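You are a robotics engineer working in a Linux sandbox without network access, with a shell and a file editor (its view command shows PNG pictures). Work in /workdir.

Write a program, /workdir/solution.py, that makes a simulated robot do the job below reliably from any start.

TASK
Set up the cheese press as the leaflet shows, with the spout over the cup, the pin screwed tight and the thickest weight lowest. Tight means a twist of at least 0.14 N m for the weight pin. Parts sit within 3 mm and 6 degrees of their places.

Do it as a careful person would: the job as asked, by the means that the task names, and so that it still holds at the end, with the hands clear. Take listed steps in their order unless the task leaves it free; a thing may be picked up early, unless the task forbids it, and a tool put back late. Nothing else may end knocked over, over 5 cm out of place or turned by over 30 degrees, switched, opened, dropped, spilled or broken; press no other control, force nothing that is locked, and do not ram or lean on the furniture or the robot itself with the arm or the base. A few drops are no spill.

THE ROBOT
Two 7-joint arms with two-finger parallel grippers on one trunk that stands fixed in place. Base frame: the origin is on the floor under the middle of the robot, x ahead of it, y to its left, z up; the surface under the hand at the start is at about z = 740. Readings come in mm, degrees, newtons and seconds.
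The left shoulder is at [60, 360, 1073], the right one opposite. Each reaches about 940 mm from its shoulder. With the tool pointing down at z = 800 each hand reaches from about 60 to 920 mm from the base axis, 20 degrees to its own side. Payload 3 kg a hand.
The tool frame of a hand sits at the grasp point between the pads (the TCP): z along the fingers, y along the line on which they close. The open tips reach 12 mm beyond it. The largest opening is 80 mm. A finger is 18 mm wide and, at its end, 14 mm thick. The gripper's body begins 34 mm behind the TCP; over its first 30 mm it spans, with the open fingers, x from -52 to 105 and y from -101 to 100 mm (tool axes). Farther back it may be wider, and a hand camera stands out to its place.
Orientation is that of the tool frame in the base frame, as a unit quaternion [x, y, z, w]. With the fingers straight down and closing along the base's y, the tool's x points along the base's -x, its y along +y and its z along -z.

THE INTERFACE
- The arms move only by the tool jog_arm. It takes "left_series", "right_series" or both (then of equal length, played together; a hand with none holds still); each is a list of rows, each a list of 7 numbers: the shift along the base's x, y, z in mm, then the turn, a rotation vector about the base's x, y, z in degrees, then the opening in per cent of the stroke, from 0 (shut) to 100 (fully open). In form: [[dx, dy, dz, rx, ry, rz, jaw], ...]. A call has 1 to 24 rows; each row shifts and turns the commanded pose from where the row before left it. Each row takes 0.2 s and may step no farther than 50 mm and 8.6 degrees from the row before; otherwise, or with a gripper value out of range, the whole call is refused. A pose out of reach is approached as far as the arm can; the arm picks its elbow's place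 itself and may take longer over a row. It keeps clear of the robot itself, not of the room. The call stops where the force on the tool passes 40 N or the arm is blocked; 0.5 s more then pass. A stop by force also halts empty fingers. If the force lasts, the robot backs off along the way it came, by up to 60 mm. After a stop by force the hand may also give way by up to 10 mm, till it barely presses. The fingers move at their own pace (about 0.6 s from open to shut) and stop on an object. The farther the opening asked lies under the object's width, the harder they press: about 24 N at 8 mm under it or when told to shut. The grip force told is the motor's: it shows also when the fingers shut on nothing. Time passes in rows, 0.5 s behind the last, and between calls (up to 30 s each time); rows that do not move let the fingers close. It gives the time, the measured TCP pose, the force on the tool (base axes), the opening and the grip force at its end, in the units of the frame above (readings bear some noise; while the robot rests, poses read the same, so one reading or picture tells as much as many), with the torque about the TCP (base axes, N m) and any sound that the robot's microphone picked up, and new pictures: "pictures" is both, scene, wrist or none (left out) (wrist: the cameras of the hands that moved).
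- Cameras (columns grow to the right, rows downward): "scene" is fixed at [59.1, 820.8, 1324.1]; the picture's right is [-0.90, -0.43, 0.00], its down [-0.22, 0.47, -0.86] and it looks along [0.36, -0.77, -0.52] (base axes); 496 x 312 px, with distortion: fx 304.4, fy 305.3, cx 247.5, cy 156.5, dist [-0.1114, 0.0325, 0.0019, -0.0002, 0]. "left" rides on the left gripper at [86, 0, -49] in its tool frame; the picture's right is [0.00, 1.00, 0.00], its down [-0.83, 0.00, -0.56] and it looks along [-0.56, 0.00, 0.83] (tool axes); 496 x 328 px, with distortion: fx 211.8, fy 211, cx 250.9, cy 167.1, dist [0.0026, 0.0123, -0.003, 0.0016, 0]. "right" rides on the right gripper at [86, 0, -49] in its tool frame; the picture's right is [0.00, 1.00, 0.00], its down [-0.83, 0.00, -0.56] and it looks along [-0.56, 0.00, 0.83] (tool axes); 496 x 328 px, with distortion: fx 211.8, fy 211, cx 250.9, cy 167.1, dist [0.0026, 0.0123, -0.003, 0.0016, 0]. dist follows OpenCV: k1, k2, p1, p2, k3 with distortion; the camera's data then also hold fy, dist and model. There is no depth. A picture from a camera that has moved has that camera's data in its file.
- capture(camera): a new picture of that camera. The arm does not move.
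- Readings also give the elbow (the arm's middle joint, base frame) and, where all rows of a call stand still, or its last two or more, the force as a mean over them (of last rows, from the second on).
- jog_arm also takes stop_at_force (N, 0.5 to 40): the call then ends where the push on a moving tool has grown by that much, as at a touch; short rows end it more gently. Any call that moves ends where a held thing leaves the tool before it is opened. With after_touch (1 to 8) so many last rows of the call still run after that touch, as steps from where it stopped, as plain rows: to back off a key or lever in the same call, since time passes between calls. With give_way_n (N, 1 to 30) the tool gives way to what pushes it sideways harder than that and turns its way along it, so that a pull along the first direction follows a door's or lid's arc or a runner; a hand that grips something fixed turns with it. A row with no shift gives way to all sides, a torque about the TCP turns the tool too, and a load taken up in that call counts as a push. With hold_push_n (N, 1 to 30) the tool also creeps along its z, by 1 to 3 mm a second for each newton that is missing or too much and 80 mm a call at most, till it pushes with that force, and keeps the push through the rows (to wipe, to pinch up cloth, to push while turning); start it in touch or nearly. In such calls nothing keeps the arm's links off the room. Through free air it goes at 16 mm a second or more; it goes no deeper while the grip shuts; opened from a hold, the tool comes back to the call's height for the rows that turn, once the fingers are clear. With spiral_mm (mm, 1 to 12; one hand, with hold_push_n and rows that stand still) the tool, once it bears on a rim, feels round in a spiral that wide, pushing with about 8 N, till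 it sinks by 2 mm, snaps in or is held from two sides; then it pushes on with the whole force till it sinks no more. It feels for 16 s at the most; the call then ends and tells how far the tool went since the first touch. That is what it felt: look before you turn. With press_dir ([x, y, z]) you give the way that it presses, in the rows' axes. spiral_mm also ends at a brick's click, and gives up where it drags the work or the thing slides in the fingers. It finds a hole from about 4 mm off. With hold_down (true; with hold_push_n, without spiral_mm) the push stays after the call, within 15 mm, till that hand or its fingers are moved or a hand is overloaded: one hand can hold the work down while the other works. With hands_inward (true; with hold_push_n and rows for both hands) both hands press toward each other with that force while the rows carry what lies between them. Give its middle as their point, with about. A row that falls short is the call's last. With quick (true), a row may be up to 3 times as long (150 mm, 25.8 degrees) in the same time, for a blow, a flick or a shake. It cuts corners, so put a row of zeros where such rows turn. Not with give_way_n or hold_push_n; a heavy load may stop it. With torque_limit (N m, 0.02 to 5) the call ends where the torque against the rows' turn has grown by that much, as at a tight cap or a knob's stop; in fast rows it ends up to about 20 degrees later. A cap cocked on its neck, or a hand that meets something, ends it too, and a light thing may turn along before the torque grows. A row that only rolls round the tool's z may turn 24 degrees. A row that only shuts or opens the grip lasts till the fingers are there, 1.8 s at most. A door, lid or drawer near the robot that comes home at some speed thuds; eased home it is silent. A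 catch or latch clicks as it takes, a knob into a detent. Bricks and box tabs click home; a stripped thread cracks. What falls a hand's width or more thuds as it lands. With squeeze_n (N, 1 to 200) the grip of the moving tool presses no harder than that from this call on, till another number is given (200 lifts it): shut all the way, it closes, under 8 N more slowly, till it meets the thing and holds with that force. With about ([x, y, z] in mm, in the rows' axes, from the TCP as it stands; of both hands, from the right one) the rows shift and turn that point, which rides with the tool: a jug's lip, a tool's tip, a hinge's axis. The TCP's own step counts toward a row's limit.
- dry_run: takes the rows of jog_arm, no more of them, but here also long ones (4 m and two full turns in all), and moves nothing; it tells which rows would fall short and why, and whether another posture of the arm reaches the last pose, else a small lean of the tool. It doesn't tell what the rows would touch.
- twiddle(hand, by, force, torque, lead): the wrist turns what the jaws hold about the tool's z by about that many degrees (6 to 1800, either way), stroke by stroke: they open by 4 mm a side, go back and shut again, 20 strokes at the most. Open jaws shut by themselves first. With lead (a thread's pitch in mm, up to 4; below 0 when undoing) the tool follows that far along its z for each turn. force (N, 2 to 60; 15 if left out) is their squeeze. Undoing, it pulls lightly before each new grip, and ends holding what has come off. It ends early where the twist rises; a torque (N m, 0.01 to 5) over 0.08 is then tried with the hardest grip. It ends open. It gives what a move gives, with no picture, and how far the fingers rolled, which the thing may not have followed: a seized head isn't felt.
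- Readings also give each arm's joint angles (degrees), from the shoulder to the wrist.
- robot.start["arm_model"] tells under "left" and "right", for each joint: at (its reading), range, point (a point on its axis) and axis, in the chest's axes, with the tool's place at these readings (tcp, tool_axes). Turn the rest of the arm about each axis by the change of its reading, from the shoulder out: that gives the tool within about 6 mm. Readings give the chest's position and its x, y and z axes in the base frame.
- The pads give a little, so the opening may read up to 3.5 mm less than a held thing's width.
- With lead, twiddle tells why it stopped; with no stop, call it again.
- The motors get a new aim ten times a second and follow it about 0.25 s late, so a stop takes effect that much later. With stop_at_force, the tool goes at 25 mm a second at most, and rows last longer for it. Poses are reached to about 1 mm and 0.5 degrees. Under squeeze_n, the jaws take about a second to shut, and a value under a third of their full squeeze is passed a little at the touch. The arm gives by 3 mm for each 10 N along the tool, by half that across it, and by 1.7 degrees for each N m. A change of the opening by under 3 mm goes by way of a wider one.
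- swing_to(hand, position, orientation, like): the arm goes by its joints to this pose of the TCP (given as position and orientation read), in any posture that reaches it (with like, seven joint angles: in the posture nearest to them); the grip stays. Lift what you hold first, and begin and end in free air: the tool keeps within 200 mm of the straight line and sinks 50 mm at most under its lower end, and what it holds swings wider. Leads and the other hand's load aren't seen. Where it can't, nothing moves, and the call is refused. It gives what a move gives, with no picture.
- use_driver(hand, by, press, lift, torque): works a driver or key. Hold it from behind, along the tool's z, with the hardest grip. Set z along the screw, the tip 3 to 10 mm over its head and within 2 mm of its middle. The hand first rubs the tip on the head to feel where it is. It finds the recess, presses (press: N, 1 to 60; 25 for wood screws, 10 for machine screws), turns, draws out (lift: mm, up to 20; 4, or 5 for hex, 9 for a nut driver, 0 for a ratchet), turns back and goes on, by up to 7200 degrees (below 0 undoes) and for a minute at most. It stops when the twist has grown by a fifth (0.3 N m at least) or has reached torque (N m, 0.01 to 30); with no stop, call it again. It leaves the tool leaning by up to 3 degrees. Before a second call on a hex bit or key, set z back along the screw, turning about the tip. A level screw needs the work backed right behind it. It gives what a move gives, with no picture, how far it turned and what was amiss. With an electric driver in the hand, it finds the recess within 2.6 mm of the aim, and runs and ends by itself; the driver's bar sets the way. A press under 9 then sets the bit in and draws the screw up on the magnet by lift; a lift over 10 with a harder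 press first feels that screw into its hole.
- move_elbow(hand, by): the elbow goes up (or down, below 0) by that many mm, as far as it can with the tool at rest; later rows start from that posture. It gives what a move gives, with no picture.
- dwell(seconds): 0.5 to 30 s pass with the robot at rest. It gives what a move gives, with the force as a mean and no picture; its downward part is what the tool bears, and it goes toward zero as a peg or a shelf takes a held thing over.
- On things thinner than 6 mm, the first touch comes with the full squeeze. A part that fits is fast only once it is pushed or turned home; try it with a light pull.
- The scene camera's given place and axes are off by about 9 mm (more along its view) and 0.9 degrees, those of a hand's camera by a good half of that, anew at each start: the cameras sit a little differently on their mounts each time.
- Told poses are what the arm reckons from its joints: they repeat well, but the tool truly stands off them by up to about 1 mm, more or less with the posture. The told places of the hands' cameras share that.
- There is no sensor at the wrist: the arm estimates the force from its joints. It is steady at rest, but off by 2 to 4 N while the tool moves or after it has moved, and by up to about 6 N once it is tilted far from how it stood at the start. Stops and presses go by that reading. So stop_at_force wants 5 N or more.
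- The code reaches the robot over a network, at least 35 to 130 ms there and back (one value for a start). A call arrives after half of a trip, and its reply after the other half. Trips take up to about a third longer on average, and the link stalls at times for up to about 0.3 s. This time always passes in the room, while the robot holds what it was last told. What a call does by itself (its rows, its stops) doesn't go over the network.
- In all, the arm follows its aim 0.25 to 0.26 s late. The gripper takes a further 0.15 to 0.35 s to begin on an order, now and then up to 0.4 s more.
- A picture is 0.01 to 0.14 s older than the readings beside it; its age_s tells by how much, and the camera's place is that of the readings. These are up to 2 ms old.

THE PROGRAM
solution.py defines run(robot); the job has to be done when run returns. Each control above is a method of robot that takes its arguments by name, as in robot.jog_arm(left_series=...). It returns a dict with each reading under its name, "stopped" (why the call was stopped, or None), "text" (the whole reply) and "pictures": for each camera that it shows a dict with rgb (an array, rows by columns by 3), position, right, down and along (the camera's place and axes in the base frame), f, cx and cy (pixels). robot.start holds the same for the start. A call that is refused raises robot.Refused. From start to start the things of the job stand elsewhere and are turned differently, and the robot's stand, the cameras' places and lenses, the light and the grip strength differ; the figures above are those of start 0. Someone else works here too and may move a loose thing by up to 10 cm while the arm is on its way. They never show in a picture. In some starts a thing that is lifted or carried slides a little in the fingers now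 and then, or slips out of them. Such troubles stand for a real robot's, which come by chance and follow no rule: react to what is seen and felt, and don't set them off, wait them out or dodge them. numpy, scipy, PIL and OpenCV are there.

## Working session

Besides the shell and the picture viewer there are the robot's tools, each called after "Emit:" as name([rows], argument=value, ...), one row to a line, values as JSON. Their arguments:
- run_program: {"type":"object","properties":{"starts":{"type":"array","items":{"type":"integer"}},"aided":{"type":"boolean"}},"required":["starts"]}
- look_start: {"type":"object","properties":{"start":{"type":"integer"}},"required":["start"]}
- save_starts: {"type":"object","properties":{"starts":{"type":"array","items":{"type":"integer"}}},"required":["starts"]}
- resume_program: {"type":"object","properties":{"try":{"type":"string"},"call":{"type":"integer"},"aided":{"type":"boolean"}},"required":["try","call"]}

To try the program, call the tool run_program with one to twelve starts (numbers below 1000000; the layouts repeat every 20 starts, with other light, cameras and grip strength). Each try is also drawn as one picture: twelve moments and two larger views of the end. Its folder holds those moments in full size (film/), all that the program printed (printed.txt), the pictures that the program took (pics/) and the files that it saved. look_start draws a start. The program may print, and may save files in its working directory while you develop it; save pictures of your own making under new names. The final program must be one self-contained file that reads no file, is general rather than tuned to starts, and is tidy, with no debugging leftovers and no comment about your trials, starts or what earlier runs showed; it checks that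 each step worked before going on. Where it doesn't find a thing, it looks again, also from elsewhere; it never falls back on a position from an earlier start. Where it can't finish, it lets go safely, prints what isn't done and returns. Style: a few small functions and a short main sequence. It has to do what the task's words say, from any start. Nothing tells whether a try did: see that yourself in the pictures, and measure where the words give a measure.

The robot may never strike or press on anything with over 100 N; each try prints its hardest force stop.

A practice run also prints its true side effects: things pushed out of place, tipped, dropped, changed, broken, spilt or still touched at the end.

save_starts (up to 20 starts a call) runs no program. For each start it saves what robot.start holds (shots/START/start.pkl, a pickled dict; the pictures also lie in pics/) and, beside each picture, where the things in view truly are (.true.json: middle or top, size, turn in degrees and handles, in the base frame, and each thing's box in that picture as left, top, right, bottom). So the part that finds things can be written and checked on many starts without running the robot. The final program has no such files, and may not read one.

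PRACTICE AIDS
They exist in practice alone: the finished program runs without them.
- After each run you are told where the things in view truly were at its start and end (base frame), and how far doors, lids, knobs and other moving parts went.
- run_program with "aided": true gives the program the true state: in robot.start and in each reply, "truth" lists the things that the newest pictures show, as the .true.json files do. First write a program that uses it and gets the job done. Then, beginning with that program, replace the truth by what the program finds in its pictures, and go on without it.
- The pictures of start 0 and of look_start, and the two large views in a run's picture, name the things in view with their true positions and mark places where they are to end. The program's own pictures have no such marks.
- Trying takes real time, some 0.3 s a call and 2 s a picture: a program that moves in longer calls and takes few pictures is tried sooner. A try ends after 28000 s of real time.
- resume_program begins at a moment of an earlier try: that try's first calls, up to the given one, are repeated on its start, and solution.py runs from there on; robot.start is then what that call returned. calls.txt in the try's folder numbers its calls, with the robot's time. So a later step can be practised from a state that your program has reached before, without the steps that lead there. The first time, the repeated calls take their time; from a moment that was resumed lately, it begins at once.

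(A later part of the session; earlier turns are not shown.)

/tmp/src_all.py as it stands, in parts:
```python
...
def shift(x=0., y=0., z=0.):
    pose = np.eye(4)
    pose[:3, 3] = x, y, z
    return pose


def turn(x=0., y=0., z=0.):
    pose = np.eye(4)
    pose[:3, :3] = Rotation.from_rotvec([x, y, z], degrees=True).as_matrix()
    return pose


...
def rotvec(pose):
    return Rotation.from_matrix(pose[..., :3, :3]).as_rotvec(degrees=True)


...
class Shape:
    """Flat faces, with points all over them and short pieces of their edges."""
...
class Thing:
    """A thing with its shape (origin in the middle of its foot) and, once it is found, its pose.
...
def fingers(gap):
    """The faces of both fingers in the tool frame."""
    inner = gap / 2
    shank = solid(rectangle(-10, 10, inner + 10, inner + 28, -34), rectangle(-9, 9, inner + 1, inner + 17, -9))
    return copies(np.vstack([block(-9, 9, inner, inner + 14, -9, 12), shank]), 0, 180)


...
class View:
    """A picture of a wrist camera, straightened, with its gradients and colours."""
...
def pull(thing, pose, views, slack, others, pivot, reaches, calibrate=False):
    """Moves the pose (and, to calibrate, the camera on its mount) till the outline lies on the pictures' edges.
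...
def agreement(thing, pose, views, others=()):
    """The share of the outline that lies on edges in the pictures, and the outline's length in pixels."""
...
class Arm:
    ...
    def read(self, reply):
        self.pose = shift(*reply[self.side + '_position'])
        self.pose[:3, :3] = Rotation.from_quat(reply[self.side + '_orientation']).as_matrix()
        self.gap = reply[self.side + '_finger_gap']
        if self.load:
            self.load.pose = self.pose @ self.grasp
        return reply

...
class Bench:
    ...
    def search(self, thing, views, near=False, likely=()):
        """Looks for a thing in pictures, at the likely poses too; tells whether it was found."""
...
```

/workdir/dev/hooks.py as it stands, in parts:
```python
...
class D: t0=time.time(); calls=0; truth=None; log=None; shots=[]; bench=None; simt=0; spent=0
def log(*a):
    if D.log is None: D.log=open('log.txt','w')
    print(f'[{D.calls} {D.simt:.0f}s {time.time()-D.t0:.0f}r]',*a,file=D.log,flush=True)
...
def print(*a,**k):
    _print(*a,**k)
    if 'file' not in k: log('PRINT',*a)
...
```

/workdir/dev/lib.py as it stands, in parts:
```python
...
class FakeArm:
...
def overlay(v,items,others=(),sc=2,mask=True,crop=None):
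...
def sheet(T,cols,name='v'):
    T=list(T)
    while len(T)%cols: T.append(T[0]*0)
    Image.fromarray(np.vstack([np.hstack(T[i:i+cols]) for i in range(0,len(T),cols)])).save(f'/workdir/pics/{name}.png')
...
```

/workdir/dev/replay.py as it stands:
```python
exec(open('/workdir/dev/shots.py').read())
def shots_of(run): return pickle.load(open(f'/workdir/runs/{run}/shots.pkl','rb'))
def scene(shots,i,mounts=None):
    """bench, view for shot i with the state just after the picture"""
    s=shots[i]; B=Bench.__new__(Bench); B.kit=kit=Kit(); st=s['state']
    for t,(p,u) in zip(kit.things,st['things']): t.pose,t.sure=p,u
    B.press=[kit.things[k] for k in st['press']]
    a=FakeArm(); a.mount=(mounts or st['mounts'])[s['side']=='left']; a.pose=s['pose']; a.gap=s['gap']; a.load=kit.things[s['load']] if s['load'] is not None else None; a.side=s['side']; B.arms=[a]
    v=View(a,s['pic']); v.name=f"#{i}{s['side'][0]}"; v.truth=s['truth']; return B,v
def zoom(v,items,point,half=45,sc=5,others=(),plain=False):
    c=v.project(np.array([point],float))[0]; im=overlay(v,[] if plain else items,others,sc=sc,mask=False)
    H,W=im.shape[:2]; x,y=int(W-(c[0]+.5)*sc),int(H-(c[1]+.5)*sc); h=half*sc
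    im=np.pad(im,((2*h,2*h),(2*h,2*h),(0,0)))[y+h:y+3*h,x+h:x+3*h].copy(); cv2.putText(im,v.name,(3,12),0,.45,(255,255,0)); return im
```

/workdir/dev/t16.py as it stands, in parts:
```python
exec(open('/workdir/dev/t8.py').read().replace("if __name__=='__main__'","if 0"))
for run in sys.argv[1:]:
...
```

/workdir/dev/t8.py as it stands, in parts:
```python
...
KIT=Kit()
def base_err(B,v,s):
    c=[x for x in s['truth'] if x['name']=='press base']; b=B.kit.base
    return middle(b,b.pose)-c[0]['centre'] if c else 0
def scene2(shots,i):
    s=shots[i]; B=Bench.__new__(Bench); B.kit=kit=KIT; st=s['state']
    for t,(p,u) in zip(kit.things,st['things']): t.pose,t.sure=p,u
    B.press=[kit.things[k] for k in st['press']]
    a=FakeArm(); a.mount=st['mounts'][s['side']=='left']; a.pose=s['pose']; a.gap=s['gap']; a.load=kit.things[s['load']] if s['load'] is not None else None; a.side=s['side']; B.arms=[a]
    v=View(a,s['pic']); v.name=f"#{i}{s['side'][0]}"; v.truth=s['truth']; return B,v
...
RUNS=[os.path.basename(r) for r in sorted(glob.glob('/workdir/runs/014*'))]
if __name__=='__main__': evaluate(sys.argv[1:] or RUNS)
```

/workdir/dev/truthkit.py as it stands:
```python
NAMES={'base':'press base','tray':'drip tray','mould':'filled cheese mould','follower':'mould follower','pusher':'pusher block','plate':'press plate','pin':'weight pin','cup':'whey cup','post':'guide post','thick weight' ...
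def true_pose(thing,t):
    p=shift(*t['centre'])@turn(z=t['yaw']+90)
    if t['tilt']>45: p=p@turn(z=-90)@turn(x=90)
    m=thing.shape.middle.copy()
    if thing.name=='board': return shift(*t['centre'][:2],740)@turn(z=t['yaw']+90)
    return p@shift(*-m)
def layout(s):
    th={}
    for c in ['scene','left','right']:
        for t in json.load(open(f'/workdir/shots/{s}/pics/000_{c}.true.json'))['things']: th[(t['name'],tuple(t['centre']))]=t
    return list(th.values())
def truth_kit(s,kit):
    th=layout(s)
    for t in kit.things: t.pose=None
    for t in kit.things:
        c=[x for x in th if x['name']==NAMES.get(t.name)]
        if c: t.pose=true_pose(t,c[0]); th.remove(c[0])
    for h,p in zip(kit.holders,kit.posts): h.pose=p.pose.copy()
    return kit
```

```bash
cd /workdir && export OMP_NUM_THREADS=1 && python3 dev/end.py 017; head -70 runs/017_start28/log.txt | cut -c1-190
```

```text
017_start21 cup 1.2 tray 0.8/y0 mould 1.3 follower 1.3 block 1.3 plate 0.5/y0 pin 0.5 thick 0.6 medium 0.9 thin 0.5 posts 0.4,0.3,0.3,1.1
017_start26 cup 1.8 tray 1.6/y0 mould 0.5 follower 0.5 block 0.6 plate 1.7/y0 pin 1.7 thick 0.6 medium 0.6 thin 1.0 posts 1.3/t1,1.4,1.2,1.2
017_start28 cup 213.7/z+4 tray 283.8/z-42/y-37 mould 467.3/z-46 follower 396.9/z-109 block 201.5/z-111 plate 246.4/z-142/y-10 pin 520.3/z-210/t90 thick 533.2/z-168/t11 medium 208.2/z-203 thin 511.5/z-221 posts 113.4/z-20,168.2/z-20,223.1/z-20,278.0/z-20
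017_start30 cup 1.3 tray 1.0/y0 mould 1.0 follower 1.9 block 2.9 plate 0.5/y0 pin 0.5 thick 0.5 medium 0.5 thin 1.3 posts 0.5,0.4,0.5,0.6
017_start32 cup 1.0 tray 1.5/y0 mould 0.5 follower 1.1 block 1.1 plate 1.5/y-1 pin 1.5 thick 1.8 medium 1.5 thin 1.5 posts 0.5,1.5/t1,1.5/t1,0.5
017_start33 cup 1.0 tray 1.1/y1 mould 0.5 follower 1.1 block 1.1 plate 1.1/y0 pin 1.1 thick 1.1 medium 1.1 thin 1.1 posts 0.5,0.5,0.5,0.5
017_start34 cup 1.2 tray 0.6/y0 mould 1.5 follower 0.6 block 0.6 plate 0.7/y0 pin 0.7 thick 1.5 medium 1.5 thin 1.5 posts 0.9,0.4,0.9,0.3
017_start36 cup 0.0 tray 1.1/y5 mould 0.5 follower 0.5 block 1.5 plate 0.5/y0 pin 0.5 thick 1.1 medium 0.5 thin 1.1 posts 0.5,0.5,0.5,0.5
017_start37 cup 1.0 tray 0.5/y1 mould 0.5 follower 1.1 block 0.5 plate 2.1/y-1 pin 2.1 thick 2.1 medium 2.5 thin 2.5 posts 1.1/t1,0.5/t1,0.5,0.5/t1
017_start38 cup 1.3 tray 0.5/y1 mould 1.0 follower 0.6 block 0.6 plate 1.6/y0 pin 1.6 thick 1.7 medium 1.6 thin 1.6 posts 1.2,0.8,0.6/t1,0.4/t1
017_start39 cup 1.0 tray 1.4/y0 mould 0.8 follower 0.8 block 0.8 plate 317.3/z-142/t1/y4 pin 410.7/z-185 thick 515.0/z-173 medium 298.1/z-195 thin 378.4/z-213 posts 0.9,0.4,0.3,0.8
017_start47 cup 1.2 tray 0.8/y-1 mould 0.5 follower 1.9 block 1.9 plate 1.5/y0 pin 1.5 thick 1.5 medium 1.7 thin 1.7 posts 1.3,0.6,1.3,0.7
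[22 37s 64r]   search base 8 True [705.3  39.8 744. ] h2.7 t1.9 0.66 6610 err=[0.9 7.  3.8] tilt 0 yaw -0.3
[30 54s 88r] calibrated right 4 [ 2.4 -7.1 14. ] [-0.59, -0.7, -0.02] [704.3  33.6 739.3] h3.0 t0.0
[41 77s 119r] calibrated left 4 [-3.1 -0.3  3.2] [0.11, -0.51, -0.2] [703.6  34.3 740. ] h3.0 t0.0
[41 77s 135r]   search leaflet 12 True [883.7  27.5 740. ] h9.4 t0.0 0.84 3006 
[41 77s 162r]   search board 12 True [638.4 331.9 739.9] h-6.0 t0.0 0.86 5069 err=[ -3.6 603.9 -10.1] tilt 0 yaw -6.0
[41 77s 179r]   search board 12 True [ 641.9 -271.9  739.9] h-0.0 t0.0 0.81 5829 err=[ -0.1   0.1 -10.1] tilt 0 yaw -0.0
[41 77s 217r]   search plate 12 True [723.4 277.9 756.4] h174.0 t0.3 0.88 6295 err=[-0.5 -0.2 -0.6] tilt 0 yaw -0.0
[41 77s 247r]   search mould 12 True [586.3 484.6 749.2] h-0.0 t0.1 0.85 1612 err=[-1.8 -0.4  1.2] tilt 0
[41 77s 294r]   search tray 12 True [521.7 282.5 747.3] h147.3 t0.0 0.78 3940 err=[-1.2 -0.3 -1.2] tilt 0 yaw 0.3
[41 77s 299r]   search follower 12 True [ 882.4 -322.8  739.1] h0.0 t0.0 0.76 1536 err=[-0.6 -0.8 -0.9] tilt 0
[41 77s 302r]   search thick weight 12 True [ 460.7 -439.3  744.8] h0.5 t10.6 0.87 747 err=[-0.3 -0.2 -0.4] tilt 11
[41 77s 308r]   search medium weight 12 True [495.7  50.9 738.9] h-0.0 t0.0 0.89 1925 err=[-1.3 -0.1 -1.1] tilt 0
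[41 77s 313r]   search thin weight 12 True [ 736.8 -478.1  741.3] h0.0 t0.0 0.86 753 err=[-1.2 -0.1  1.3] tilt 0
[41 77s 353r]   search post 12 True [ 766.9 -207.6  747.9] h-0.0 t0.3 0.74 1543 err=[-0.4 -0.4 -0.1] tilt 0
[41 77s 387r]   search post 12 True [ 766.5 -152.7  747.9] h-0.0 t0.4 0.73 1614 err=[-0.9 -0.4 -0.1] tilt 0
[41 77s 420r]   search post 12 True [ 766.2 -317.4  747.9] h0.0 t0.3 0.71 759 err=[-0.5 -0.2 -0.1] tilt 0
[41 77s 455r]   search post 12 True [ 766.3 -262.5  747.9] h0.0 t0.1 0.69 947 err=[-0.7 -0.4 -0.1] tilt 0
[41 77s 471r]   search pusher 12 True [ 606.  -143.9  747.3] h-0.0 t0.0 0.87 1875 err=[-1.   0.1 -0.7] tilt 0
[41 77s 552r]   search cup 12 True [ 827.2 -496.4  740.6] h-0.0 t0.0 0.86 644 err=[-0.8 -0.4  0.6] tilt 0
[41 77s 618r]   search pin 12 True [ 625.3 -509.   751.9] h89.6 t90.3 0.71 428 err=[-0.5  2.  -0.3] tilt 90
[41 77s 621r] STEP cup (robot calls took 104r)
[41 77s 622r]  plan cup direct right pitch 0
[46 120s 664r]   #16 confirm cup True [ 829.  -496.   738.1] h0.0 t0.0 d [ 1.8  0.4 -2.6] 0.74 578 err=[ 1.   0.  -1.9] tilt 0
[50 126s 673r]   #17 confirm cup True [ 829.  -495.7  738.3] h-0.0 t0.0 d [-0.1  0.3  0.2] 0.69 845 err=[ 0.9  0.3 -1.7] tilt 0
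[54 132s 683r]   took cup 51.8
[57 139s 697r]   #18 inhand cup d [ 2.4  1.6 -3.6] [ 0.2 -2.4  0. ] 0.89 461 err=[-0.7  0.3  0.8] tilt 0
[57 139s 697r]   #18 confirm base True [704.2  34.8 739.7] h3.4 t0.0 d [ 0.6  0.6 -0.3] 0.82 2104 err=[-0.   0.8 -0.3] tilt 0 yaw 0.4
[60 143s 704r]   #19 inhand cup d [ 0.  -0.  -0.1] [ 0.1  0.  -0. ] 0.84 462 err=[-1.1  1.1  0.7] tilt 2
[60 143s 704r]   #19 confirm base True [704.5  34.7 739.8] h3.3 t0.1 d [ 0.3 -0.1  0.1] 0.82 1677 err=[ 0.2  0.7 -0.2] tilt 0 yaw 0.3
[63 146s 711r]   #20 inhand cup d [-0.  -0.   0.1] [ 0.   0.1 -0. ] 0.62 455 err=[-0.5  0.5  1.4] tilt 3
[63 146s 711r]   #20 confirm base True [704.5  34.6 740. ] h3.2 t0.2 d [ 0.  -0.1  0.1] 0.71 1314 err=[ 0.2  0.7 -0.1] tilt 0 yaw 0.2
[66 150s 718r]    jog_arm {'stop_at_force': 6} STOP stopped in row 6 (right hand): the force on the tool changed by as much as was asked; the commanded pose now lies on the row's line, as fa
[67 151s 719r]    jog_arm {'stop_at_force': 6} STOP stopped in row 2 (right hand): the force on the tool changed by as much as was asked; the commanded pose now lies on the row's line, as fa
[68 152s 721r]   inserted False off [-0.1 -0.4 14. ] F [-0.2, 0.6, -0.6]
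[71 154s 726r]   #21 inhand cup d [0.3 0.1 0.2] [-0.  -0.1 -0. ] 0.88 462 err=[-0.8  1.1  0.8] tilt 2
[71 154s 726r]   #21 confirm base True [704.6  34.6 739.6] h3.3 t0.2 d [ 0.1 -0.  -0.3] 0.80 2043 err=[ 0.3  0.6 -0.5] tilt 0 yaw 0.3
[74 158s 734r]   #22 inhand cup d [-0.1 -0.1  0.1] [ 0.1  0.  -0. ] 0.81 454 err=[-0.9  0.9  0.9] tilt 2
[74 158s 734r]   #22 confirm base True [704.6  34.5 739.7] h3.2 t0.3 d [-0.  -0.   0.1] 0.78 1692 err=[ 0.2  0.6 -0.5] tilt 0 yaw 0.2
[77 161s 741r]   #23 inhand cup d [-0.1 -0.1 -0.1] [-0.  -0.1 -0. ] 0.91 463 err=[-0.9  1.1  0.7] tilt 2
[77 161s 741r]   #23 confirm base True [704.7  34.5 739.8] h3.3 t0.3 d [ 0.1 -0.   0. ] 0.72 1294 err=[ 0.4  0.5 -0.4] tilt 0 yaw 0.3
[80 165s 748r]    jog_arm {'stop_at_force': 6} STOP stopped in row 6 (right hand): the force on the tool changed by as much as was asked; the commanded pose now lies on the row's line, as fa
[81 166s 751r]    jog_arm {'stop_at_force': 6} STOP stopped in row 2 (right hand): the force on the tool changed by as much as was asked; the commanded pose now lies on the row's line, as fa
[82 167s 753r]   inserted False off [ 0.7 -0.2 14.2] F [-0.5, -1.7, -1.3]
[85 170s 758r]   #24 inhand cup d [ 0.2 -0.1 -0.3] [ 0.  -0.2 -0. ] 0.89 463 err=[-0.8  0.7  1.7] tilt 2
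[85 170s 759r]   #24 confirm base True [704.8  34.3 739.9] h3.2 t0.3 d [ 0.1 -0.2  0.1] 0.84 2067 err=[ 0.5  0.4 -0.3] tilt 0 yaw 0.2
[88 173s 765r]   #25 inhand cup d [-0.1  0.   0.1] [ 0.   0.1 -0. ] 0.85 464 err=[-0.6  0.5  1. ] tilt 2
[88 173s 765r]   #25 confirm base True [704.8  34.6 739.9] h3.3 t0.3 d [-0.   0.3  0. ] 0.78 1674 err=[ 0.4  0.6 -0.3] tilt 0 yaw 0.3
[91 176s 773r]   #26 inhand cup d [ 0.1  0.  -0. ] [-0.1  0.1 -0. ] 0.89 460 err=[-0.6  0.5  1. ] tilt 2
[91 176s 773r]   #26 confirm base True [704.7  34.9 740. ] h3.4 t0.4 d [-0.1  0.3  0.1] 0.72 1351 err=[ 0.3  0.8 -0.2] tilt 0 yaw 0.4
[94 180s 780r]    jog_arm {'stop_at_force': 6} STOP stopped in row 7 (right hand): the force on the tool changed by as much as was asked; the commanded pose now lies on the row's line, as fa
[95 181s 782r]    jog_arm {'stop_at_force': 6} STOP stopped in row 2 (right hand): the force on the tool changed by as much as was asked; the commanded pose now lies on the row's line, as fa
[96 183s 785r]   inserted False off [-0.2  0.4 13.9] F [0.1, -0.2, 0.0]
[99 185s 791r]   #27 inhand cup d [0.1 0.  0.1] [-0.1 -0.2 -0. ] 0.85 463 err=[-0.5  0.5  0.8] tilt 2
[99 185s 792r]   #27 confirm base True [704.8  34.5 739.5] h3.3 t0.4 d [ 0.1 -0.4 -0.5] 0.81 2086 err=[ 0.4  0.5 -0.8] tilt 0 yaw 0.3
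[102 189s 798r]   #28 inhand cup d [-0.1 -0.  -0. ] [-0. -0. -0.] 0.55 461 err=[-0.3  1.1  0.1] tilt 2
[102 189s 799r]   #28 confirm base True [704.8  34.6 739.7] h3.4 t0.5 d [-0.   0.1  0.3] 0.78 1741 err=[ 0.4  0.6 -0.5] tilt 0 yaw 0.4
[105 192s 806r]   #29 inhand cup d [-0.2  0.2 -0.4] [-0.1  0.1 -0. ] 0.89 464 err=[-0.4  1.   1.1] tilt 2
[105 192s 806r]   #29 confirm base True [704.9  34.7 739.9] h3.4 t0.4 d [0.1 0.1 0.2] 0.74 1340 err=[ 0.5  0.7 -0.4] tilt 0 yaw 0.4
[108 196s 815r]    jog_arm {'stop_at_force': 6} STOP stopped in row 6 (right hand): the force on the tool changed by as much as was asked; the commanded pose now lies on the row's line, as f
[109 197s 817r]    jog_arm {'stop_at_force': 6} STOP stopped in row 2 (right hand): the force on the tool changed by as much as was asked; the commanded pose now lies on the row's line, as f
[110 198s 820r]   inserted False off [ 0.   0.3 13.6] F [-0.2, 1.5, -1.8]
[113 201s 827r]   #30 inhand cup d [ 0.1 -0.3  0.1] [ 0.1 -0.1 -0. ] 0.86 463 err=[-0.9  1.1  1. ] tilt 2
[113 201s 827r]   #30 confirm base True [704.8  34.4 739.9] h3.3 t0.4 d [-0.1 -0.3 -0.1] 0.82 2004 err=[ 0.4  0.4 -0.4] tilt 0 yaw 0.3
[116 204s 833r]   #31 inhand cup d [ 0. -0.  0.] [ 0.1 -0.   0. ] 0.85 464 err=[-0.5  0.5  1.4] tilt 2
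[116 204s 833r]   #31 confirm base True [704.8  34.5 739.9] h3.3 t0.4 d [-0.   0.1  0. ] 0.78 1680 err=[ 0.4  0.5 -0.4] tilt 0 yaw 0.3
[119 208s 840r]   #32 inhand cup d [ 0.1  0.1 -0. ] [-0. -0. -0.] 0.87 464 err=[-0.8  0.2  1.3] tilt 2
[119 208s 841r]   #32 confirm base True [704.7  34.6 740. ] h3.4 t0.5 d [-0.   0.1  0.1] 0.77 1232 err=[ 0.3  0.5 -0.3] tilt 0 yaw 0.4
[122 212s 846r]    jog_arm {'stop_at_force': 6} STOP stopped in row 7 (right hand): the force on the tool changed by as much as was asked; the commanded pose now lies on the row's line, as f
[123 213s 848r]    jog_arm {'stop_at_force': 6} STOP stopped in row 2 (right hand): the force on the tool changed by as much as was asked; the commanded pose now lies on the row's line, as f
[124 214s 850r]   inserted False off [-0.1 -0.2 13.3] F [0.0, 0.0, -1.4]
```

```bash
cd /workdir && awk '/STEP plate/{f=1} f' runs/017_start39/log.txt | sed 's/STOP stopped in \(row [0-9]*\).*got \[/STOP \1 [/' | cut -c1-170 | head -60
```

```text
[277 480s 1245r] STEP plate (robot calls took 758r)
[277 480s 1245r]  plan plate direct left pitch 0
[282 493s 1263r]   #66 confirm base True [629.1  26.  738.8] h0.7 t0.1 d [ 2.2 -1.6  0.3] 0.79 987 err=[ 1.  -1.4 -1.1] tilt 0 yaw -0.3
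[284 497s 1269r]   #67 confirm plate True [695.6 423.6 753.3] h83.8 t4.7 d [-0.2  0.8 -0.3] 0.95 1593 err=[-0.3 -0.5  0.2] tilt 5 yaw -0.2
[288 502s 1277r]   #68 confirm plate True [695.6 423.8 753.1] h83.7 t4.7 d [ 0.   0.2 -0.2] 0.84 1741 err=[-0.3 -0.3 -0. ] tilt 5 yaw -0.3
[292 509s 1287r]   took plate 23.8
[295 515s 1296r]   #69 inhand plate d [-1.8  1.  -0.4] [-0.1  0.  -0.1] 0.67 1657 err=[ 2.1 -0.9  0.1] tilt 1 yaw 0.1
[295 515s 1296r]   #69 confirm base True [629.1  26.  738.8] h0.7 t0.1 d [0. 0. 0.] 0.75 103 err=[ 1.  -1.4 -1.1] tilt 0 yaw -0.3
[298 519s 1303r]   #70 inhand plate d [-0.   0.   0.1] [ 0.   0.1 -0. ] 0.67 1649 err=[ 1.2 -0.6  0.6] tilt 0 yaw -0.4
[298 519s 1303r]   #70 confirm base True [627.8  28.9 738.9] h2.8 t0.1 d [-1.3  2.9  0.1] 0.75 137 err=[-0.3  0.2 -1.1] tilt 0 yaw 1.8
[301 522s 1309r]    jog_arm {'stop_at_force': 6} STOP row 7 [626.1, 30.1, 965.5] F [1.3, -0.9, 0.1] T [0.42, 0.14, -0.11] gap 23.8 left joints allow a turn about the tool
[302 524s 1312r]    jog_arm {'stop_at_force': 6} STOP row 4 [626.2, 29.9, 963.8] F [0.4, -3.7, -1.2] T [0.54, -0.18, 0.04] gap 24.1 left joints allow a turn about the too
[303 525s 1314r]   inserted False off [ 0.3  0.2 49.9] F [1.8, -1.2, -3.5]
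[306 527s 1320r]   #71 inhand plate d [-0.1  0.  -0.1] [-0.3  1.1  0.6] 0.66 1660 err=[ 2.3 -0.9  0.5] tilt 1 yaw -0.6
[306 527s 1320r]   #71 confirm base True [627.   29.4 738.7] h2.9 t0.1 d [-0.8  0.6 -0.1] 0.73 121 err=[-1.1  0.7 -1.2] tilt 0 yaw 1.9
[309 531s 1328r]   #72 inhand plate d [ 0.1 -0.1  0.1] [ 0.1 -0.1  0.1] 0.66 1655 err=[ 1.7 -0.6  0.3] tilt 0 yaw -0.1
[309 531s 1328r]   #72 confirm base True [627.   30.2 738.6] h3.4 t0.1 d [ 0.   0.8 -0.2] 0.65 136 err=[-1.1  1.2 -1.4] tilt 0 yaw 2.4
[312 535s 1335r]    jog_arm {'stop_at_force': 6} STOP row 6 [625.7, 30.9, 966.7] F [0.3, -1.7, -1.3] T [0.3, 0.02, 0.01] gap 23.8 left joints allow a turn about the tool'
[313 536s 1338r]    jog_arm {'stop_at_force': 6} STOP row 3 [625.8, 30.9, 966.2] F [0.6, -2.7, -2.1] T [0.48, 0.12, 0.0] gap 23.8 left joints allow a turn about the tool'
[314 537s 1340r]   inserted False off [-0.6 -0.  50.6] F [0.4, -1.5, -4.9]
[317 539s 1346r]   #73 inhand plate d [-0.  -0.1 -0. ] [-0.1  0.5  0.1] 0.68 1623 err=[ 1.5 -0.4  0.8] tilt 0 yaw 0.1
[317 539s 1346r]   #73 confirm base True [627.   30.2 738.6] h3.4 t0.1 d [0. 0. 0.] 0.67 102 err=[-1.1  1.2 -1.4] tilt 0 yaw 2.4
[320 542s 1354r]   #74 inhand plate d [-0.   0.1  0. ] [-0. -0. -0.] 0.64 1645 err=[ 1.3 -0.4  0.5] tilt 0 yaw -0.4
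[320 542s 1354r]   #74 confirm base True [627.   30.6 738.5] h3.7 t0.1 d [-0.   0.3 -0. ] 0.72 137 err=[-1.1  1.4 -1.4] tilt 0 yaw 2.7
[323 546s 1361r]    jog_arm {'stop_at_force': 6} STOP row 5 [626.7, 31.6, 967.1] F [0.5, -0.3, -0.5] T [0.26, 0.0, -0.14] gap 23.8 left joints allow a turn about the tool
[324 547s 1364r]    jog_arm {'stop_at_force': 6} STOP row 4 [626.6, 31.4, 966.7] F [0.1, -0.5, 0.0] T [0.27, 0.21, 0.13] gap 23.8 left joints allow a turn about the tool'
[325 548s 1366r]   inserted False off [-0.9 -0.1 50.6] F [-0.1, -0.3, -4.5]
[328 550s 1372r]   #75 inhand plate d [ 0.3  0.  -0.3] [ 0.  -0.3 -0.1] 0.70 1649 err=[ 1.6 -0.5  0.5] tilt 0 yaw -0.3
[328 550s 1372r]   #75 confirm base True [627.   30.6 738.5] h3.7 t0.1 d [0. 0. 0.] 0.72 104 err=[-1.1  1.4 -1.4] tilt 0 yaw 2.7
[331 554s 1379r]   #76 inhand plate d [-0.   0.   0.1] [ 0.   0.1 -0. ] 0.64 1606 err=[ 1.2 -0.2  0.2] tilt 0 yaw -0.3
[331 554s 1379r]   #76 confirm base True [627.1  30.4 738.5] h3.5 t0.1 d [ 0.1 -0.2 -0. ] 0.65 146 err=[-1.   1.4 -1.4] tilt 0 yaw 2.5
[334 558s 1387r]    jog_arm {'stop_at_force': 6} STOP row 6 [627.2, 31.2, 966.9] F [-0.6, -0.3, -2.0] T [-0.06, -0.2, 0.06] gap 23.8 left joints allow a turn about the to
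[335 559s 1389r]    jog_arm {'stop_at_force': 6} STOP row 3 [627.1, 30.9, 966.7] F [-0.1, -1.4, -1.0] T [0.2, -0.02, 0.06] gap 23.8 left joints allow a turn about the too
[336 560s 1391r]   inserted False off [ 0.1  0.6 50.6] F [0.2, 0.0, -3.8]
[339 562s 1395r]   #77 inhand plate d [-0.3  0.1 -0.1] [ 0.  -0.6 -0.2] 0.65 1661 err=[ 1.2 -1.   1.1] tilt 1 yaw -0.6
[339 562s 1395r]   #77 confirm base True [627.1  30.4 738.5] h3.5 t0.1 d [0. 0. 0.] 0.66 98 err=[-1.   1.4 -1.4] tilt 0 yaw 2.5
[342 566s 1401r]   #78 inhand plate d [0.1 0.  0.1] [ 0.  -0.1  0. ] 0.71 1649 err=[ 2.  -0.4  0.7] tilt 0 yaw -0.1
[342 566s 1401r]   #78 confirm base True [627.5  31.1 738.5] h3.7 t0.1 d [0.4 0.7 0. ] 0.66 127 err=[-0.7  1.9 -1.4] tilt 0 yaw 2.7
[345 569s 1406r]    jog_arm {'stop_at_force': 6} STOP row 6 [625.6, 31.8, 967.4] F [2.2, -1.2, -1.6] T [-0.08, 0.39, -0.02] gap 23.8 left joints allow a turn about the to
[346 570s 1409r]    jog_arm {'stop_at_force': 6} STOP row 3 [625.2, 31.8, 967.4] F [2.0, 0.7, -1.5] T [-0.08, 0.24, 0.16] gap 23.8 left joints allow a turn about the tool
[347 571s 1411r]   inserted False off [ 0.  -0.1 50.5] F [-0.9, -3.5, -4.7]
[350 574s 1415r]   #79 inhand plate d [ 0.3 -0.1 -0.2] [ 0.1  0.1 -0.1] 0.68 1660 err=[ 1.5 -0.2  0.2] tilt 0 yaw -0.1
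[350 574s 1415r]   #79 confirm base True [627.5  31.1 738.5] h3.7 t0.1 d [0. 0. 0.] 0.82 106 err=[-0.7  1.9 -1.4] tilt 0 yaw 2.7
[353 577s 1420r]   #80 inhand plate d [-0.   0.1  0. ] [-0.  -0.1  0. ] 0.68 1659 err=[ 1.7 -0.8  0.4] tilt 0 yaw 0.0
[353 577s 1420r]   #80 confirm base True [626.6  32.9 738.6] h5.0 t0.1 d [-0.9  1.8  0. ] 0.71 144 err=[-1.5  2.9 -1.4] tilt 0 yaw 4.0
[356 581s 1427r]    jog_arm {'stop_at_force': 6} STOP row 5 [626.1, 35.0, 967.3] F [0.4, -3.0, -2.5] T [0.46, 0.15, 0.12] gap 23.8 left joints allow a turn about the tool
[357 582s 1430r]    jog_arm {'stop_at_force': 6} STOP row 3 [625.9, 34.6, 967.3] F [1.2, -2.5, -2.2] T [0.5, 0.12, 0.16] gap 23.8 left joints allow a turn about the tool'
[358 583s 1431r]   inserted False off [-0.6  0.1 51.1] F [0.6, -0.6, -4.1]
[361 585s 1437r]   #81 inhand plate d [-0.3 -0.4  0. ] [0.1 0.1 0.1] 0.69 1651 err=[ 1.3 -0.3  0.7] tilt 0 yaw -0.2
[361 585s 1437r]   #81 confirm base True [626.6  32.9 738.6] h5.0 t0.1 d [0. 0. 0.] 0.67 106 err=[-1.5  2.9 -1.4] tilt 0 yaw 4.0
[364 589s 1447r]   #82 inhand plate d [ 0.  0. -0.] [-0.1 -0.  -0. ] 0.66 1653 err=[ 1.1 -0.6  0.6] tilt 0 yaw -0.2
[364 589s 1447r]   #82 confirm base True [626.7  33.1 738.6] h5.1 t0.1 d [0.1 0.1 0. ] 0.69 122 err=[-1.4  3.  -1.3] tilt 0 yaw 4.1
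[367 592s 1452r]    jog_arm {'stop_at_force': 6} STOP row 5 [626.0, 33.4, 967.2] F [0.2, -2.4, -0.7] T [0.1, -0.2, 0.09] gap 23.8 left joints allow a turn about the tool'
[368 593s 1454r]    jog_arm {'stop_at_force': 6} STOP row 3 [625.5, 33.3, 967.2] F [1.0, -1.2, -1.0] T [0.12, 0.22, 0.07] gap 23.8 left joints allow a turn about the tool
[369 594s 1455r]   inserted False off [-0.3  0.  51. ] F [-0.2, -2.2, -3.2]
[369 594s 1455r] PRINT plate: it does not go in
[373 597s 1461r]   #83 inhand plate d [-0.   0.3  0.2] [0.1 0.  0. ] 0.66 1653 err=[ 1.4 -0.4  0.9] tilt 0 yaw 0.3
[373 597s 1461r]   #83 confirm base True [626.7  33.1 738.6] h5.1 t0.1 d [0. 0. 0.] 0.78 101 err=[-1.4  3.  -1.3] tilt 0 yaw 4.1
[376 600s 1468r]   #84 inhand plate d [ 0.1  0.  -0.2] [-0.  -0.1 -0. ] 0.64 1656 err=[ 1.2 -0.7  0.1] tilt 0 yaw 0.2
[376 600s 1468r]   #84 confirm base True [626.7  33.7 738.9] h5.6 t0.1 d [0.1 0.7 0.3] 0.77 151 err=[-1.3  3.4 -1. ] tilt 0 yaw 4.6
```

```bash
cd /workdir && cat > dev/lg.sh <<'EOF'
#!/bin/sh
# lg.sh RUN PATTERN N : short log from the first match on
awk "/$2/{f=1} f" /workdir/runs/$1/log.txt | sed -e 's/STOP stopped in \(row [0-9]*\).*got \[/STOP \1 [/' -e 's/ \(left\|right\) joints allow.*//' -e 's/^\[\([0-9]*\) [0-9]*s [0-9]*r\]/\1/' -e "s/jog_arm {'stop_at_force': \([0-9]\)}/f\1/" | cut -c1-150 | head -$3
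EOF
sh dev/lg.sh 017_start28 'STEP cup' 15 | tail -4; grep -n "PRINT" runs/017_start39/log.txt | cut -c1-80; sh dev/lg.sh 017_start39 '^\[4[6-9][0-9] ' 30
```

```text
66    f6 STOP row 6 [602.6, 27.7, 775.9] F [-1.3, 0.1, 0.4] T [0.16, -0.04, 0.35] gap 51.5
67    f6 STOP row 2 [602.6, 27.7, 775.9] F [-1.0, -0.1, 0.9] T [0.09, -0.14, 0.19] gap 51.5
68   inserted False off [-0.1 -0.4 14. ] F [-0.2, 0.6, -0.6]
71   #21 inhand cup d [0.3 0.1 0.2] [-0.  -0.1 -0. ] 0.88 462 err=[-0.8  1.1  0.8] tilt 2
208:[369 594s 1455r] PRINT plate: it does not go in
258:[447 676s 1625r] PRINT plate: it does not go in
268:[461 694s 1665r] PRINT plate: the arm was stopped: stopped in row 2 (left ha
318:[539 785s 1864r] PRINT plate: it does not go in
327:[552 802s 1899r] PRINT plate: the arm was stopped: stopped in row 2 (left ha
377:[633 898s 2112r] PRINT plate: it does not go in
378:[634 898s 2114r] PRINT Stopped: the plate could not be put in place. Not don
387:[646 916s 2149r] PRINT The hands could not be cleared: the arm was stopped: 
460    f7 STOP row 2 [603.7, 344.4, 784.2] F [0.1, -0.3, -0.5] T [0.24, -0.05, 0.06] gap 23.8
461    f7 STOP row 2 [603.9, 344.5, 784.0] F [0.9, -0.9, -1.6] T [0.06, 0.13, 0.09] gap 23.8
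461 PRINT plate: the arm was stopped: stopped in row 2 (left hand): the force on the tool changed by as much as was asked; the commanded pose now lies
465   #100 inhand plate d [-0.  -0.1  0.1] [-0.  -0.1 -0.1] 0.59 1624 err=[ 1.4 -0.1  0.4] tilt 0 yaw -0.4
465   #100 confirm base True [627.3  33.6 740.8] h5.4 t0.1 d [0. 0. 0.] 0.77 112 err=[-0.8  3.4  0.9] tilt 0 yaw 4.4
468   #101 inhand plate d [ 0.  -0.  -0.1] [ 0. -0. -0.] 0.61 1675 err=[ 1.6 -0.4  0.6] tilt 0 yaw 0.1
468   #101 confirm base True [627.   34.  741.2] h5.8 t0.1 d [-0.3  0.4  0.4] 0.75 130 err=[-1.   3.6  1.3] tilt 0 yaw 4.8
471    f6 STOP row 8 [626.2, 35.4, 967.3] F [0.3, -1.2, -1.6] T [0.09, 0.1, 0.06] gap 23.8
472    f6 STOP row 3 [625.7, 35.3, 967.3] F [0.9, -0.8, -1.1] T [0.06, 0.11, -0.07] gap 23.8
473   inserted False off [-0.3 -0.4 51. ] F [-0.3, -1.5, -3.9]
476   #102 inhand plate d [ 0.2 -0.4  0. ] [0.1 0.  0.1] 0.69 1652 err=[ 1.5 -0.6  0.9] tilt 0 yaw -0.3
476   #102 confirm base True [627.   34.  741.2] h5.8 t0.1 d [0. 0. 0.] 0.83 122 err=[-1.   3.6  1.3] tilt 0 yaw 4.8
479   #103 inhand plate d [ 0.   0.  -0.2] [-0.1 -0.  -0.1] 0.65 1671 err=[ 1.6 -0.5  0.5] tilt 0 yaw -0.2
479   #103 confirm base True [627.2  33.7 741.5] h5.5 t0.2 d [ 0.3 -0.3  0.3] 0.77 148 err=[-0.8  3.5  1.6] tilt 0 yaw 4.5
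482    f6 STOP row 8 [626.1, 34.8, 967.3] F [1.0, -1.2, -0.6] T [0.36, 0.2, -0.09] gap 23.8
483    f6 STOP row 3 [626.6, 34.7, 967.3] F [1.3, -0.4, -2.2] T [0.26, 0.29, -0.07] gap 23.8
484   inserted False off [-0.5  0.  51.2] F [0.9, -2.0, -2.1]
487   #104 inhand plate d [0.2 0.4 0.2] [-0.   0.1  0. ] 0.67 1663 err=[1.7 0.1 0.5] tilt 0 yaw 0.3
487   #104 confirm base True [627.1  34.  741.5] h5.4 t0.2 d [-0.2  0.2  0.1] 0.75 126 err=[-0.9  3.8  1.6] tilt 0 yaw 4.4
490   #105 inhand plate d [-0.6 -0.2 -0.1] [ 0.1 -0.1 -0.1] 0.67 1658 err=[ 1.7 -0.4  0.8] tilt 0 yaw -0.4
490   #105 confirm base True [627.3  33.6 741.8] h5.2 t0.2 d [ 0.2 -0.4  0.3] 0.73 122 err=[-0.7  3.5  1.9] tilt 0 yaw 4.2
493    f6 STOP row 8 [626.7, 35.3, 967.2] F [0.3, -0.7, -3.0] T [0.37, -0.14, 0.18] gap 23.8
494    f6 STOP row 3 [626.8, 35.2, 967.2] F [0.2, -0.9, -1.8] T [0.24, -0.03, -0.04] gap 23.8
495   inserted False off [ 0.  -0.3 51.3] F [-0.6, -0.4, -3.3]
498   #106 inhand plate d [0.3 0.2 0.2] [-0.1  0.1  0.1] 0.69 1660 err=[ 0.9 -0.7  0.2] tilt 0 yaw 0.2
498   #106 confirm base True [626.9  34.1 741.9] h5.6 t0.2 d [-0.4  0.5  0.1] 0.81 120 err=[-1.1  3.7  2. ] tilt 0 yaw 4.6
501   #107 inhand plate d [-0.2 -0.2 -0.5] [-0.  -0.1  0. ] 0.69 1667 err=[ 2.  -1.   0.4] tilt 0 yaw -0.4
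501   #107 confirm base True [627.3  33.7 742.3] h5.4 t0.2 d [ 0.4 -0.3  0.3] 0.71 137 err=[-0.7  3.5  2.4] tilt 0 yaw 4.4
504    f6 STOP row 7 [627.5, 34.1, 967.4] F [1.6, -1.3, -0.5] T [0.12, 0.34, 0.11] gap 23.8
505    f6 STOP row 3 [627.3, 34.8, 967.2] F [1.3, -1.2, -1.1] T [0.26, 0.33, 0.03] gap 23.8
```

```bash
cd /workdir && ls runs/017_start28 runs/017_start28/film | head -40; cat dev/shots.py | head -60
```

```text
runs/017_start28:
calls.txt
film
film.png
log.txt
pics
printed.txt
shots.pkl
solution.py
state_41.pkl

runs/017_start28/film:
00_0s.png
01_27s.png
02_74s.png
03_130s.png
04_165s.png
05_228s.png
06_284s.png
07_392s.png
08_485s.png
09_601s.png
10_820s.png
11_883s.png
exec(open('/workdir/dev/lib.py').read()); exec(open('/workdir/dev/truthkit.py').read())
def load(run):
    shots=pickle.load(open(f'/workdir/runs/{run}/shots.pkl','rb')); arms={'left':FakeArm(),'right':FakeArm()}; V=[]; truth={}
    for i,s in enumerate(shots):
        a=arms[s['side']]; a.side=s['side']; a.pose=s['pose']; a.gap=s['gap']; v=View(a,s['pic']); v.name=f"{i}{s['side'][0]}"; v.tool=s['pose']; V.append(v)
        tr=s['truth']; tr=tr['things'] if isinstance(tr,dict) else tr
        for t in tr or []: truth[(t['name'],tuple(t['centre']))]=t
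    return arms,V,list(truth.values())
```

```bash
cd /workdir && cat > dev/t17.py <<'EOF'
"""per run and arm: calibration, close-range errors before picks, first in-hand changes, seat depth"""
import re,glob,sys,numpy as np
np.set_printoptions(precision=1,suppress=True,linewidth=200)
num=lambda s:np.array([float(x) for x in re.findall(r'-?\d+\.?\d*',s)])
for r in sorted(sum([glob.glob(f'/workdir/runs/{a}*') for a in sys.argv[1:]],[])):
    L=open(r+'/log.txt').read().split('\n'); side=None; D={'left':[[],[],[],''],'right':[[],[],[],'']}
    for i,l in enumerate(L):
        m=re.search(r'calibrated (\w+) (\d) (\[.*?\]) (\[.*?\])',l)
        if m: D[m[1]][3]=f'{m[2]} {num(m[3])}'
        m=re.search(r'plan .* (left|right) pitch',l)
        if m: side=m[1]
        if 'took' in l and 'calls' not in l and 'post' not in l:
            m=re.search(r'err=(\[.*?\])',L[i-1]); 
            if m: D[side][0].append(num(m[1]))
            m=re.search(r'inhand .*? d (\[.*?\]) (\[.*?\])',L[i+1])
            if m and 'tray' not in l: D[side][1].append(num(m[1]))
        m=re.search(r'inserted True off (\[.*?\])',l)
        if m: D[side][2].append(num(m[1])[2])
    print(r.split('_')[-1].ljust(8),' | '.join(f"{s[0]} {D[s][3]:20s} pre z {np.median(np.array(D[s][0])[:,2]):4.1f} inhand {np.median(D[s][1],0)} seat {np.median(D[s][2] or [0]):.1f} max {np.max(D[s][2] or [0]):.1f}" for s in ('right','left') if D[s][0] and D[s][1]))
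EOF
python3 dev/t17.py 015 017
```

```text
start12  r 5 [-2.1  0.5  2.6]   pre z  0.5 inhand [-0.2  0.6  0.1] seat 0.3 max 1.4 | l 4 [-7.6 -0.  -6.4]   pre z  0.7 inhand [-0.9  0.1 -0.2] seat 1.1 max 1.9
start20  r 5 [-0.3 -0.7  7.8]   pre z  0.4 inhand [-0.4  0.5  0.1] seat 0.7 max 2.0 | l 5 [1.4 0.1 2.1]      pre z  0.5 inhand [-0.   0.2  0. ] seat 1.3 max 1.5
start22  r 5 [-8.9  3.3 -6. ]   pre z  0.4 inhand [-0.2  0.5  0. ] seat 0.1 max 1.7 | l 5 [ 0.5  0.9 10.2]   pre z  1.6 inhand [0.2 0.  0.8] seat 1.4 max 1.9
start23  r 5 [ 4.6 -2.5 -0.2]   pre z  0.5 inhand [0.1 0.  0.3] seat 0.3 max 2.0 | l 4 [-1.6  0.2 -1.7]   pre z  0.2 inhand [-0.3  0.7  0. ] seat 0.9 max 1.2
start24  r 4 [-1.5  0.  -4.6]   pre z  0.7 inhand [ 0.   0.7 -0.2] seat 0.2 max 1.9 | l 4 [7.2 6.9 6.4]      pre z  1.5 inhand [0.2 0.7 0. ] seat 1.5 max 1.9
start25  r 5 [-2.3 -1.7 -0.9]   pre z  0.1 inhand [-0.3  0.2  0.2] seat 0.1 max 2.1 | l 4 [-2.2  0.1  8.3]   pre z -0.4 inhand [-0.3  0.2  1. ] seat 0.3 max 1.4
start27  r 5 [ 7.6 -5.2 -8.7]   pre z  0.2 inhand [ 0.7  0.8 -0.3] seat 0.4 max 0.9
start29  r 5 [3.4 2.8 8. ]      pre z  0.4 inhand [-0.5  0.8  0.2] seat 0.1 max 1.5 | l 4 [ 0.7 -1.   1.1]   pre z  1.7 inhand [ 0.1 -0.2  0. ] seat 0.7 max 2.0
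start31  r 5 [1.  1.7 4.1]      pre z  0.6 inhand [0.2 0.2 0.3] seat 0.6 max 1.7 | l 4 [ 1.4 -1.  -1.1]   pre z  0.3 inhand [-0.5  0.5  0.3] seat 0.7 max 2.5
start35  r 5 [-1.4  1.6  1.3]   pre z -0.2 inhand [ 0.   0.7 -0.1] seat 0.2 max 1.6 | l 4 [-1.8 -3.3 -2.9]   pre z  1.2 inhand [-1.1  0.3 -0.3] seat 1.2 max 1.9
start21  r 5 [-2.6 -4.2 -1.6]   pre z -0.5 inhand [ 0.2 -0.2 -0.1] seat 0.1 max 1.8 | l 4 [-0.3  0.4  8.8]   pre z  1.1 inhand [-0.2  0.7  0.1] seat 0.9 max 1.8
start26  r 5 [ 1.2 -3.4  1.2]   pre z  0.3 inhand [-0.5  0.7  0. ] seat 0.1 max 1.8 | l 5 [-3.4 -2.9  8.5]   pre z  1.1 inhand [ 0.1  0.2 -0.1] seat 1.6 max 1.9
start28  r 4 [ 2.4 -7.1 14. ]   pre z -0.6 inhand [ 0.8  1.6 -1.8] seat 2.1 max 2.4
start30  r 5 [-4.6 -2.6  5. ]   pre z  0.5 inhand [-0.1  0.  -0.2] seat 0.5 max 2.1 | l 5 [ 0.8  3.8 -6.3]   pre z  0.6 inhand [0.2 1.3 0. ] seat 1.9 max 2.4
start32  r 5 [-3.1  4.3  4.7]   pre z -0.7 inhand [ 0.2  1.2 -0.4] seat 0.4 max 1.9 | l 4 [-3.7  6.1 -3.1]   pre z  1.0 inhand [-0.2 -0.2 -0.2] seat 1.6 max 1.9
start33  r 5 [-3.3  1.8 -2.5]   pre z -0.3 inhand [-0.1 -0.3  0.1] seat 0.5 max 1.6 | l 4 [ 2.4 -0.4  0.2]   pre z  0.5 inhand [ 0.1  0.2 -0.1] seat 1.2 max 2.0
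start34  r 5 [ 1.   0.2 10.2]   pre z  0.5 inhand [-0.2  0.7  0.2] seat 0.4 max 1.6 | l 4 [2.2 3.8 2.8]      pre z  0.1 inhand [ 0.2 -0.1 -0.4] seat 1.1 max 1.7
start36  r 5 [-2.1  0.8 -3. ]   pre z  0.6 inhand [-0.1  0.8  0.2] seat 0.4 max 1.6 | l 4 [ 1.2  5.  16.6]   pre z  1.3 inhand [-1.5 -0.2 -0.3] seat 1.1 max 1.8
start37  r 5 [ 1.5  3.6 -4.2]   pre z  0.9 inhand [ 0.1  0.5 -0.3] seat 0.5 max 1.1 | l 5 [-3.  -1.5  2.1]   pre z  1.3 inhand [-0.4  1.   0.3] seat 0.9 max 2.0
start38  r 5 [0.7 3.6 5.1]      pre z -1.0 inhand [ 0.1  0.7 -0.2] seat 0.4 max 1.5 | l 4 [ 2.4 -5.1  2.3]   pre z  0.6 inhand [-0.2  0.8  0.1] seat 0.9 max 1.6
start39  r 5 [ 2.9 -1.8  3.1]   pre z -0.8 inhand [ 0.1 -0.1 -0.4] seat 0.6 max 1.3 | l 4 [-2.4  5.8  2.6]   pre z  0.6 inhand [-1.3  1.3  0.1] seat 1.5 max 1.7
start47  r 5 [-1.1 -1.7 -5.5]   pre z  0.6 inhand [-0.1  0.4  0.1] seat 0.5 max 1.6 | l 5 [2.4 7.8 2.5]      pre z  0.5 inhand [-0.3 -0.6 -0.1] seat 0.3 max 1.8
```

```bash
cd /workdir && export OMP_NUM_THREADS=1 && cat > dev/t18.py <<'EOF'
exec(open('/workdir/dev/t8.py').read().replace("if __name__=='__main__'","if 0"))
import re
run=sys.argv[1]; S=shots_of(run)
L=open(f'/workdir/runs/{run}/log.txt').read(); n=[int(x) for x in re.findall(r'calibrated \w+ (\d)',L)]
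for side,idx in (('right',range(8,8+n[0])),('left',range(8+n[0],8+n[0]+n[1]))):
    a=FakeArm(); a.side=side; vs=[]
    m0=S[20]['state']['mounts'][side=='left']
    for i in idx:
        s=S[i]; a.pose=s['pose']; a.gap=s['gap']; vs.append(View(a,s['pic']))
    tb=[x for x in S[idx[0]]['truth'] if x['name']=='press base'][0]
    start=shift(*tb['centre'][:2],740)@turn(z=tb['yaw']+90)@shift(34.5)
    for name,m,slack,R in (('as is',np.eye(4),1,(12,12,8,6,4,3,2,1.5,1.5)),('again',m0,1,(3,2,1.5,1.5,1.5,1.5)),('z fixed',m0,.1,(3,2,1.5,1.5,1.5,1.5))):
        a.mount=m; p=pull(KIT.base,start,vs,[10,10,slack,.05,.05,5],(),start,R,True)
        print(side,name,a.mount[:3,3],rotvec(a.mount),(p-start)[:3,3],[round(agreement(KIT.base,p,[v])[0],2) for v in vs])
EOF
python3 dev/t18.py 017_start28; python3 dev/t18.py 017_start36
```

```text
right as is [ 2.43 -7.13 14.  ] [-0.59 -0.7  -0.02] [-0.14 -0.17 -0.67] [np.float64(0.85), np.float64(0.84), np.float64(0.86), np.float64(0.81)]
right again [ 2.67 -7.17 14.3 ] [-0.57 -0.74 -0.01] [-0.15 -0.18 -0.88] [np.float64(0.85), np.float64(0.84), np.float64(0.86), np.float64(0.8)]
right z fixed [ 2.71 -6.92 13.55] [-0.58 -0.74 -0.05] [-0.22 -0.2  -0.01] [np.float64(0.85), np.float64(0.84), np.float64(0.85), np.float64(0.8)]
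left as is [-3.07 -0.33  3.17] [ 0.11 -0.51 -0.2 ] [-0.9   0.45  0.05] [np.float64(0.88), np.float64(0.9), np.float64(0.9), np.float64(0.89)]
left again [-3.16 -0.2   3.3 ] [ 0.14 -0.5  -0.22] [-0.94  0.51 -0.  ] [np.float64(0.88), np.float64(0.9), np.float64(0.91), np.float64(0.89)]
left z fixed [-3.16 -0.2   3.3 ] [ 0.14 -0.5  -0.22] [-0.94  0.51 -0.  ] [np.float64(0.88), np.float64(0.9), np.float64(0.91), np.float64(0.89)]
right as is [-2.14  0.79 -3.  ] [-0.18 -0.28 -0.19] [-1.85  0.2   0.34] [np.float64(0.88), np.float64(0.88), np.float64(0.73), np.float64(0.91), np.float64(0.86)]
right again [-2.07  1.09 -3.04] [-0.12 -0.29 -0.18] [-1.79  0.2   0.48] [np.float64(0.88), np.float64(0.88), np.float64(0.73), np.float64(0.91), np.float64(0.86)]
right z fixed [-2.11  0.92 -2.63] [-0.11 -0.29 -0.18] [-1.75  0.22  0.02] [np.float64(0.88), np.float64(0.88), np.float64(0.73), np.float64(0.91), np.float64(0.86)]
left as is [ 1.25  5.02 16.58] [0.7  0.06 0.35] [-0.69 -1.21  0.1 ] [np.float64(0.78), np.float64(0.8), np.float64(0.78), np.float64(0.81)]
left again [ 1.34  5.73 16.96] [0.86 0.04 0.34] [-0.72 -1.21 -0.09] [np.float64(0.79), np.float64(0.8), np.float64(0.78), np.float64(0.8)]
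left z fixed [ 1.34  5.75 16.88] [0.85 0.04 0.34] [-0.72 -1.21 -0.  ] [np.float64(0.79), np.float64(0.8), np.float64(0.78), np.float64(0.8)]
```

```bash
cd /workdir && export OMP_NUM_THREADS=1 && cat > dev/t19.py <<'EOF'
exec(open('/workdir/dev/t8.py').read().replace("if __name__=='__main__'","if 0"))
T=[]
for run,i in (('017_start28',17),('017_start28',9),('017_start33',9),('017_start26',9)):
    S=shots_of(run); B,v=scene2(S,i); v.arm.mount=S[20]['state']['mounts'][0]; h=Thing('fingers',Shape(fingers(v.gap))); h.pose=v.tool; v.open=v.frame
    im=overlay(v,[(h,h.pose)],(),sc=2,mask=False); T.append(im[:330])
    print(v.gap,im.shape)
sheet(T,1)
EOF
python3 dev/t19.py
```

```text
72.0 (656, 992, 3)
80.1 (656, 992, 3)
80.1 (656, 992, 3)
80.0 (656, 992, 3)
```

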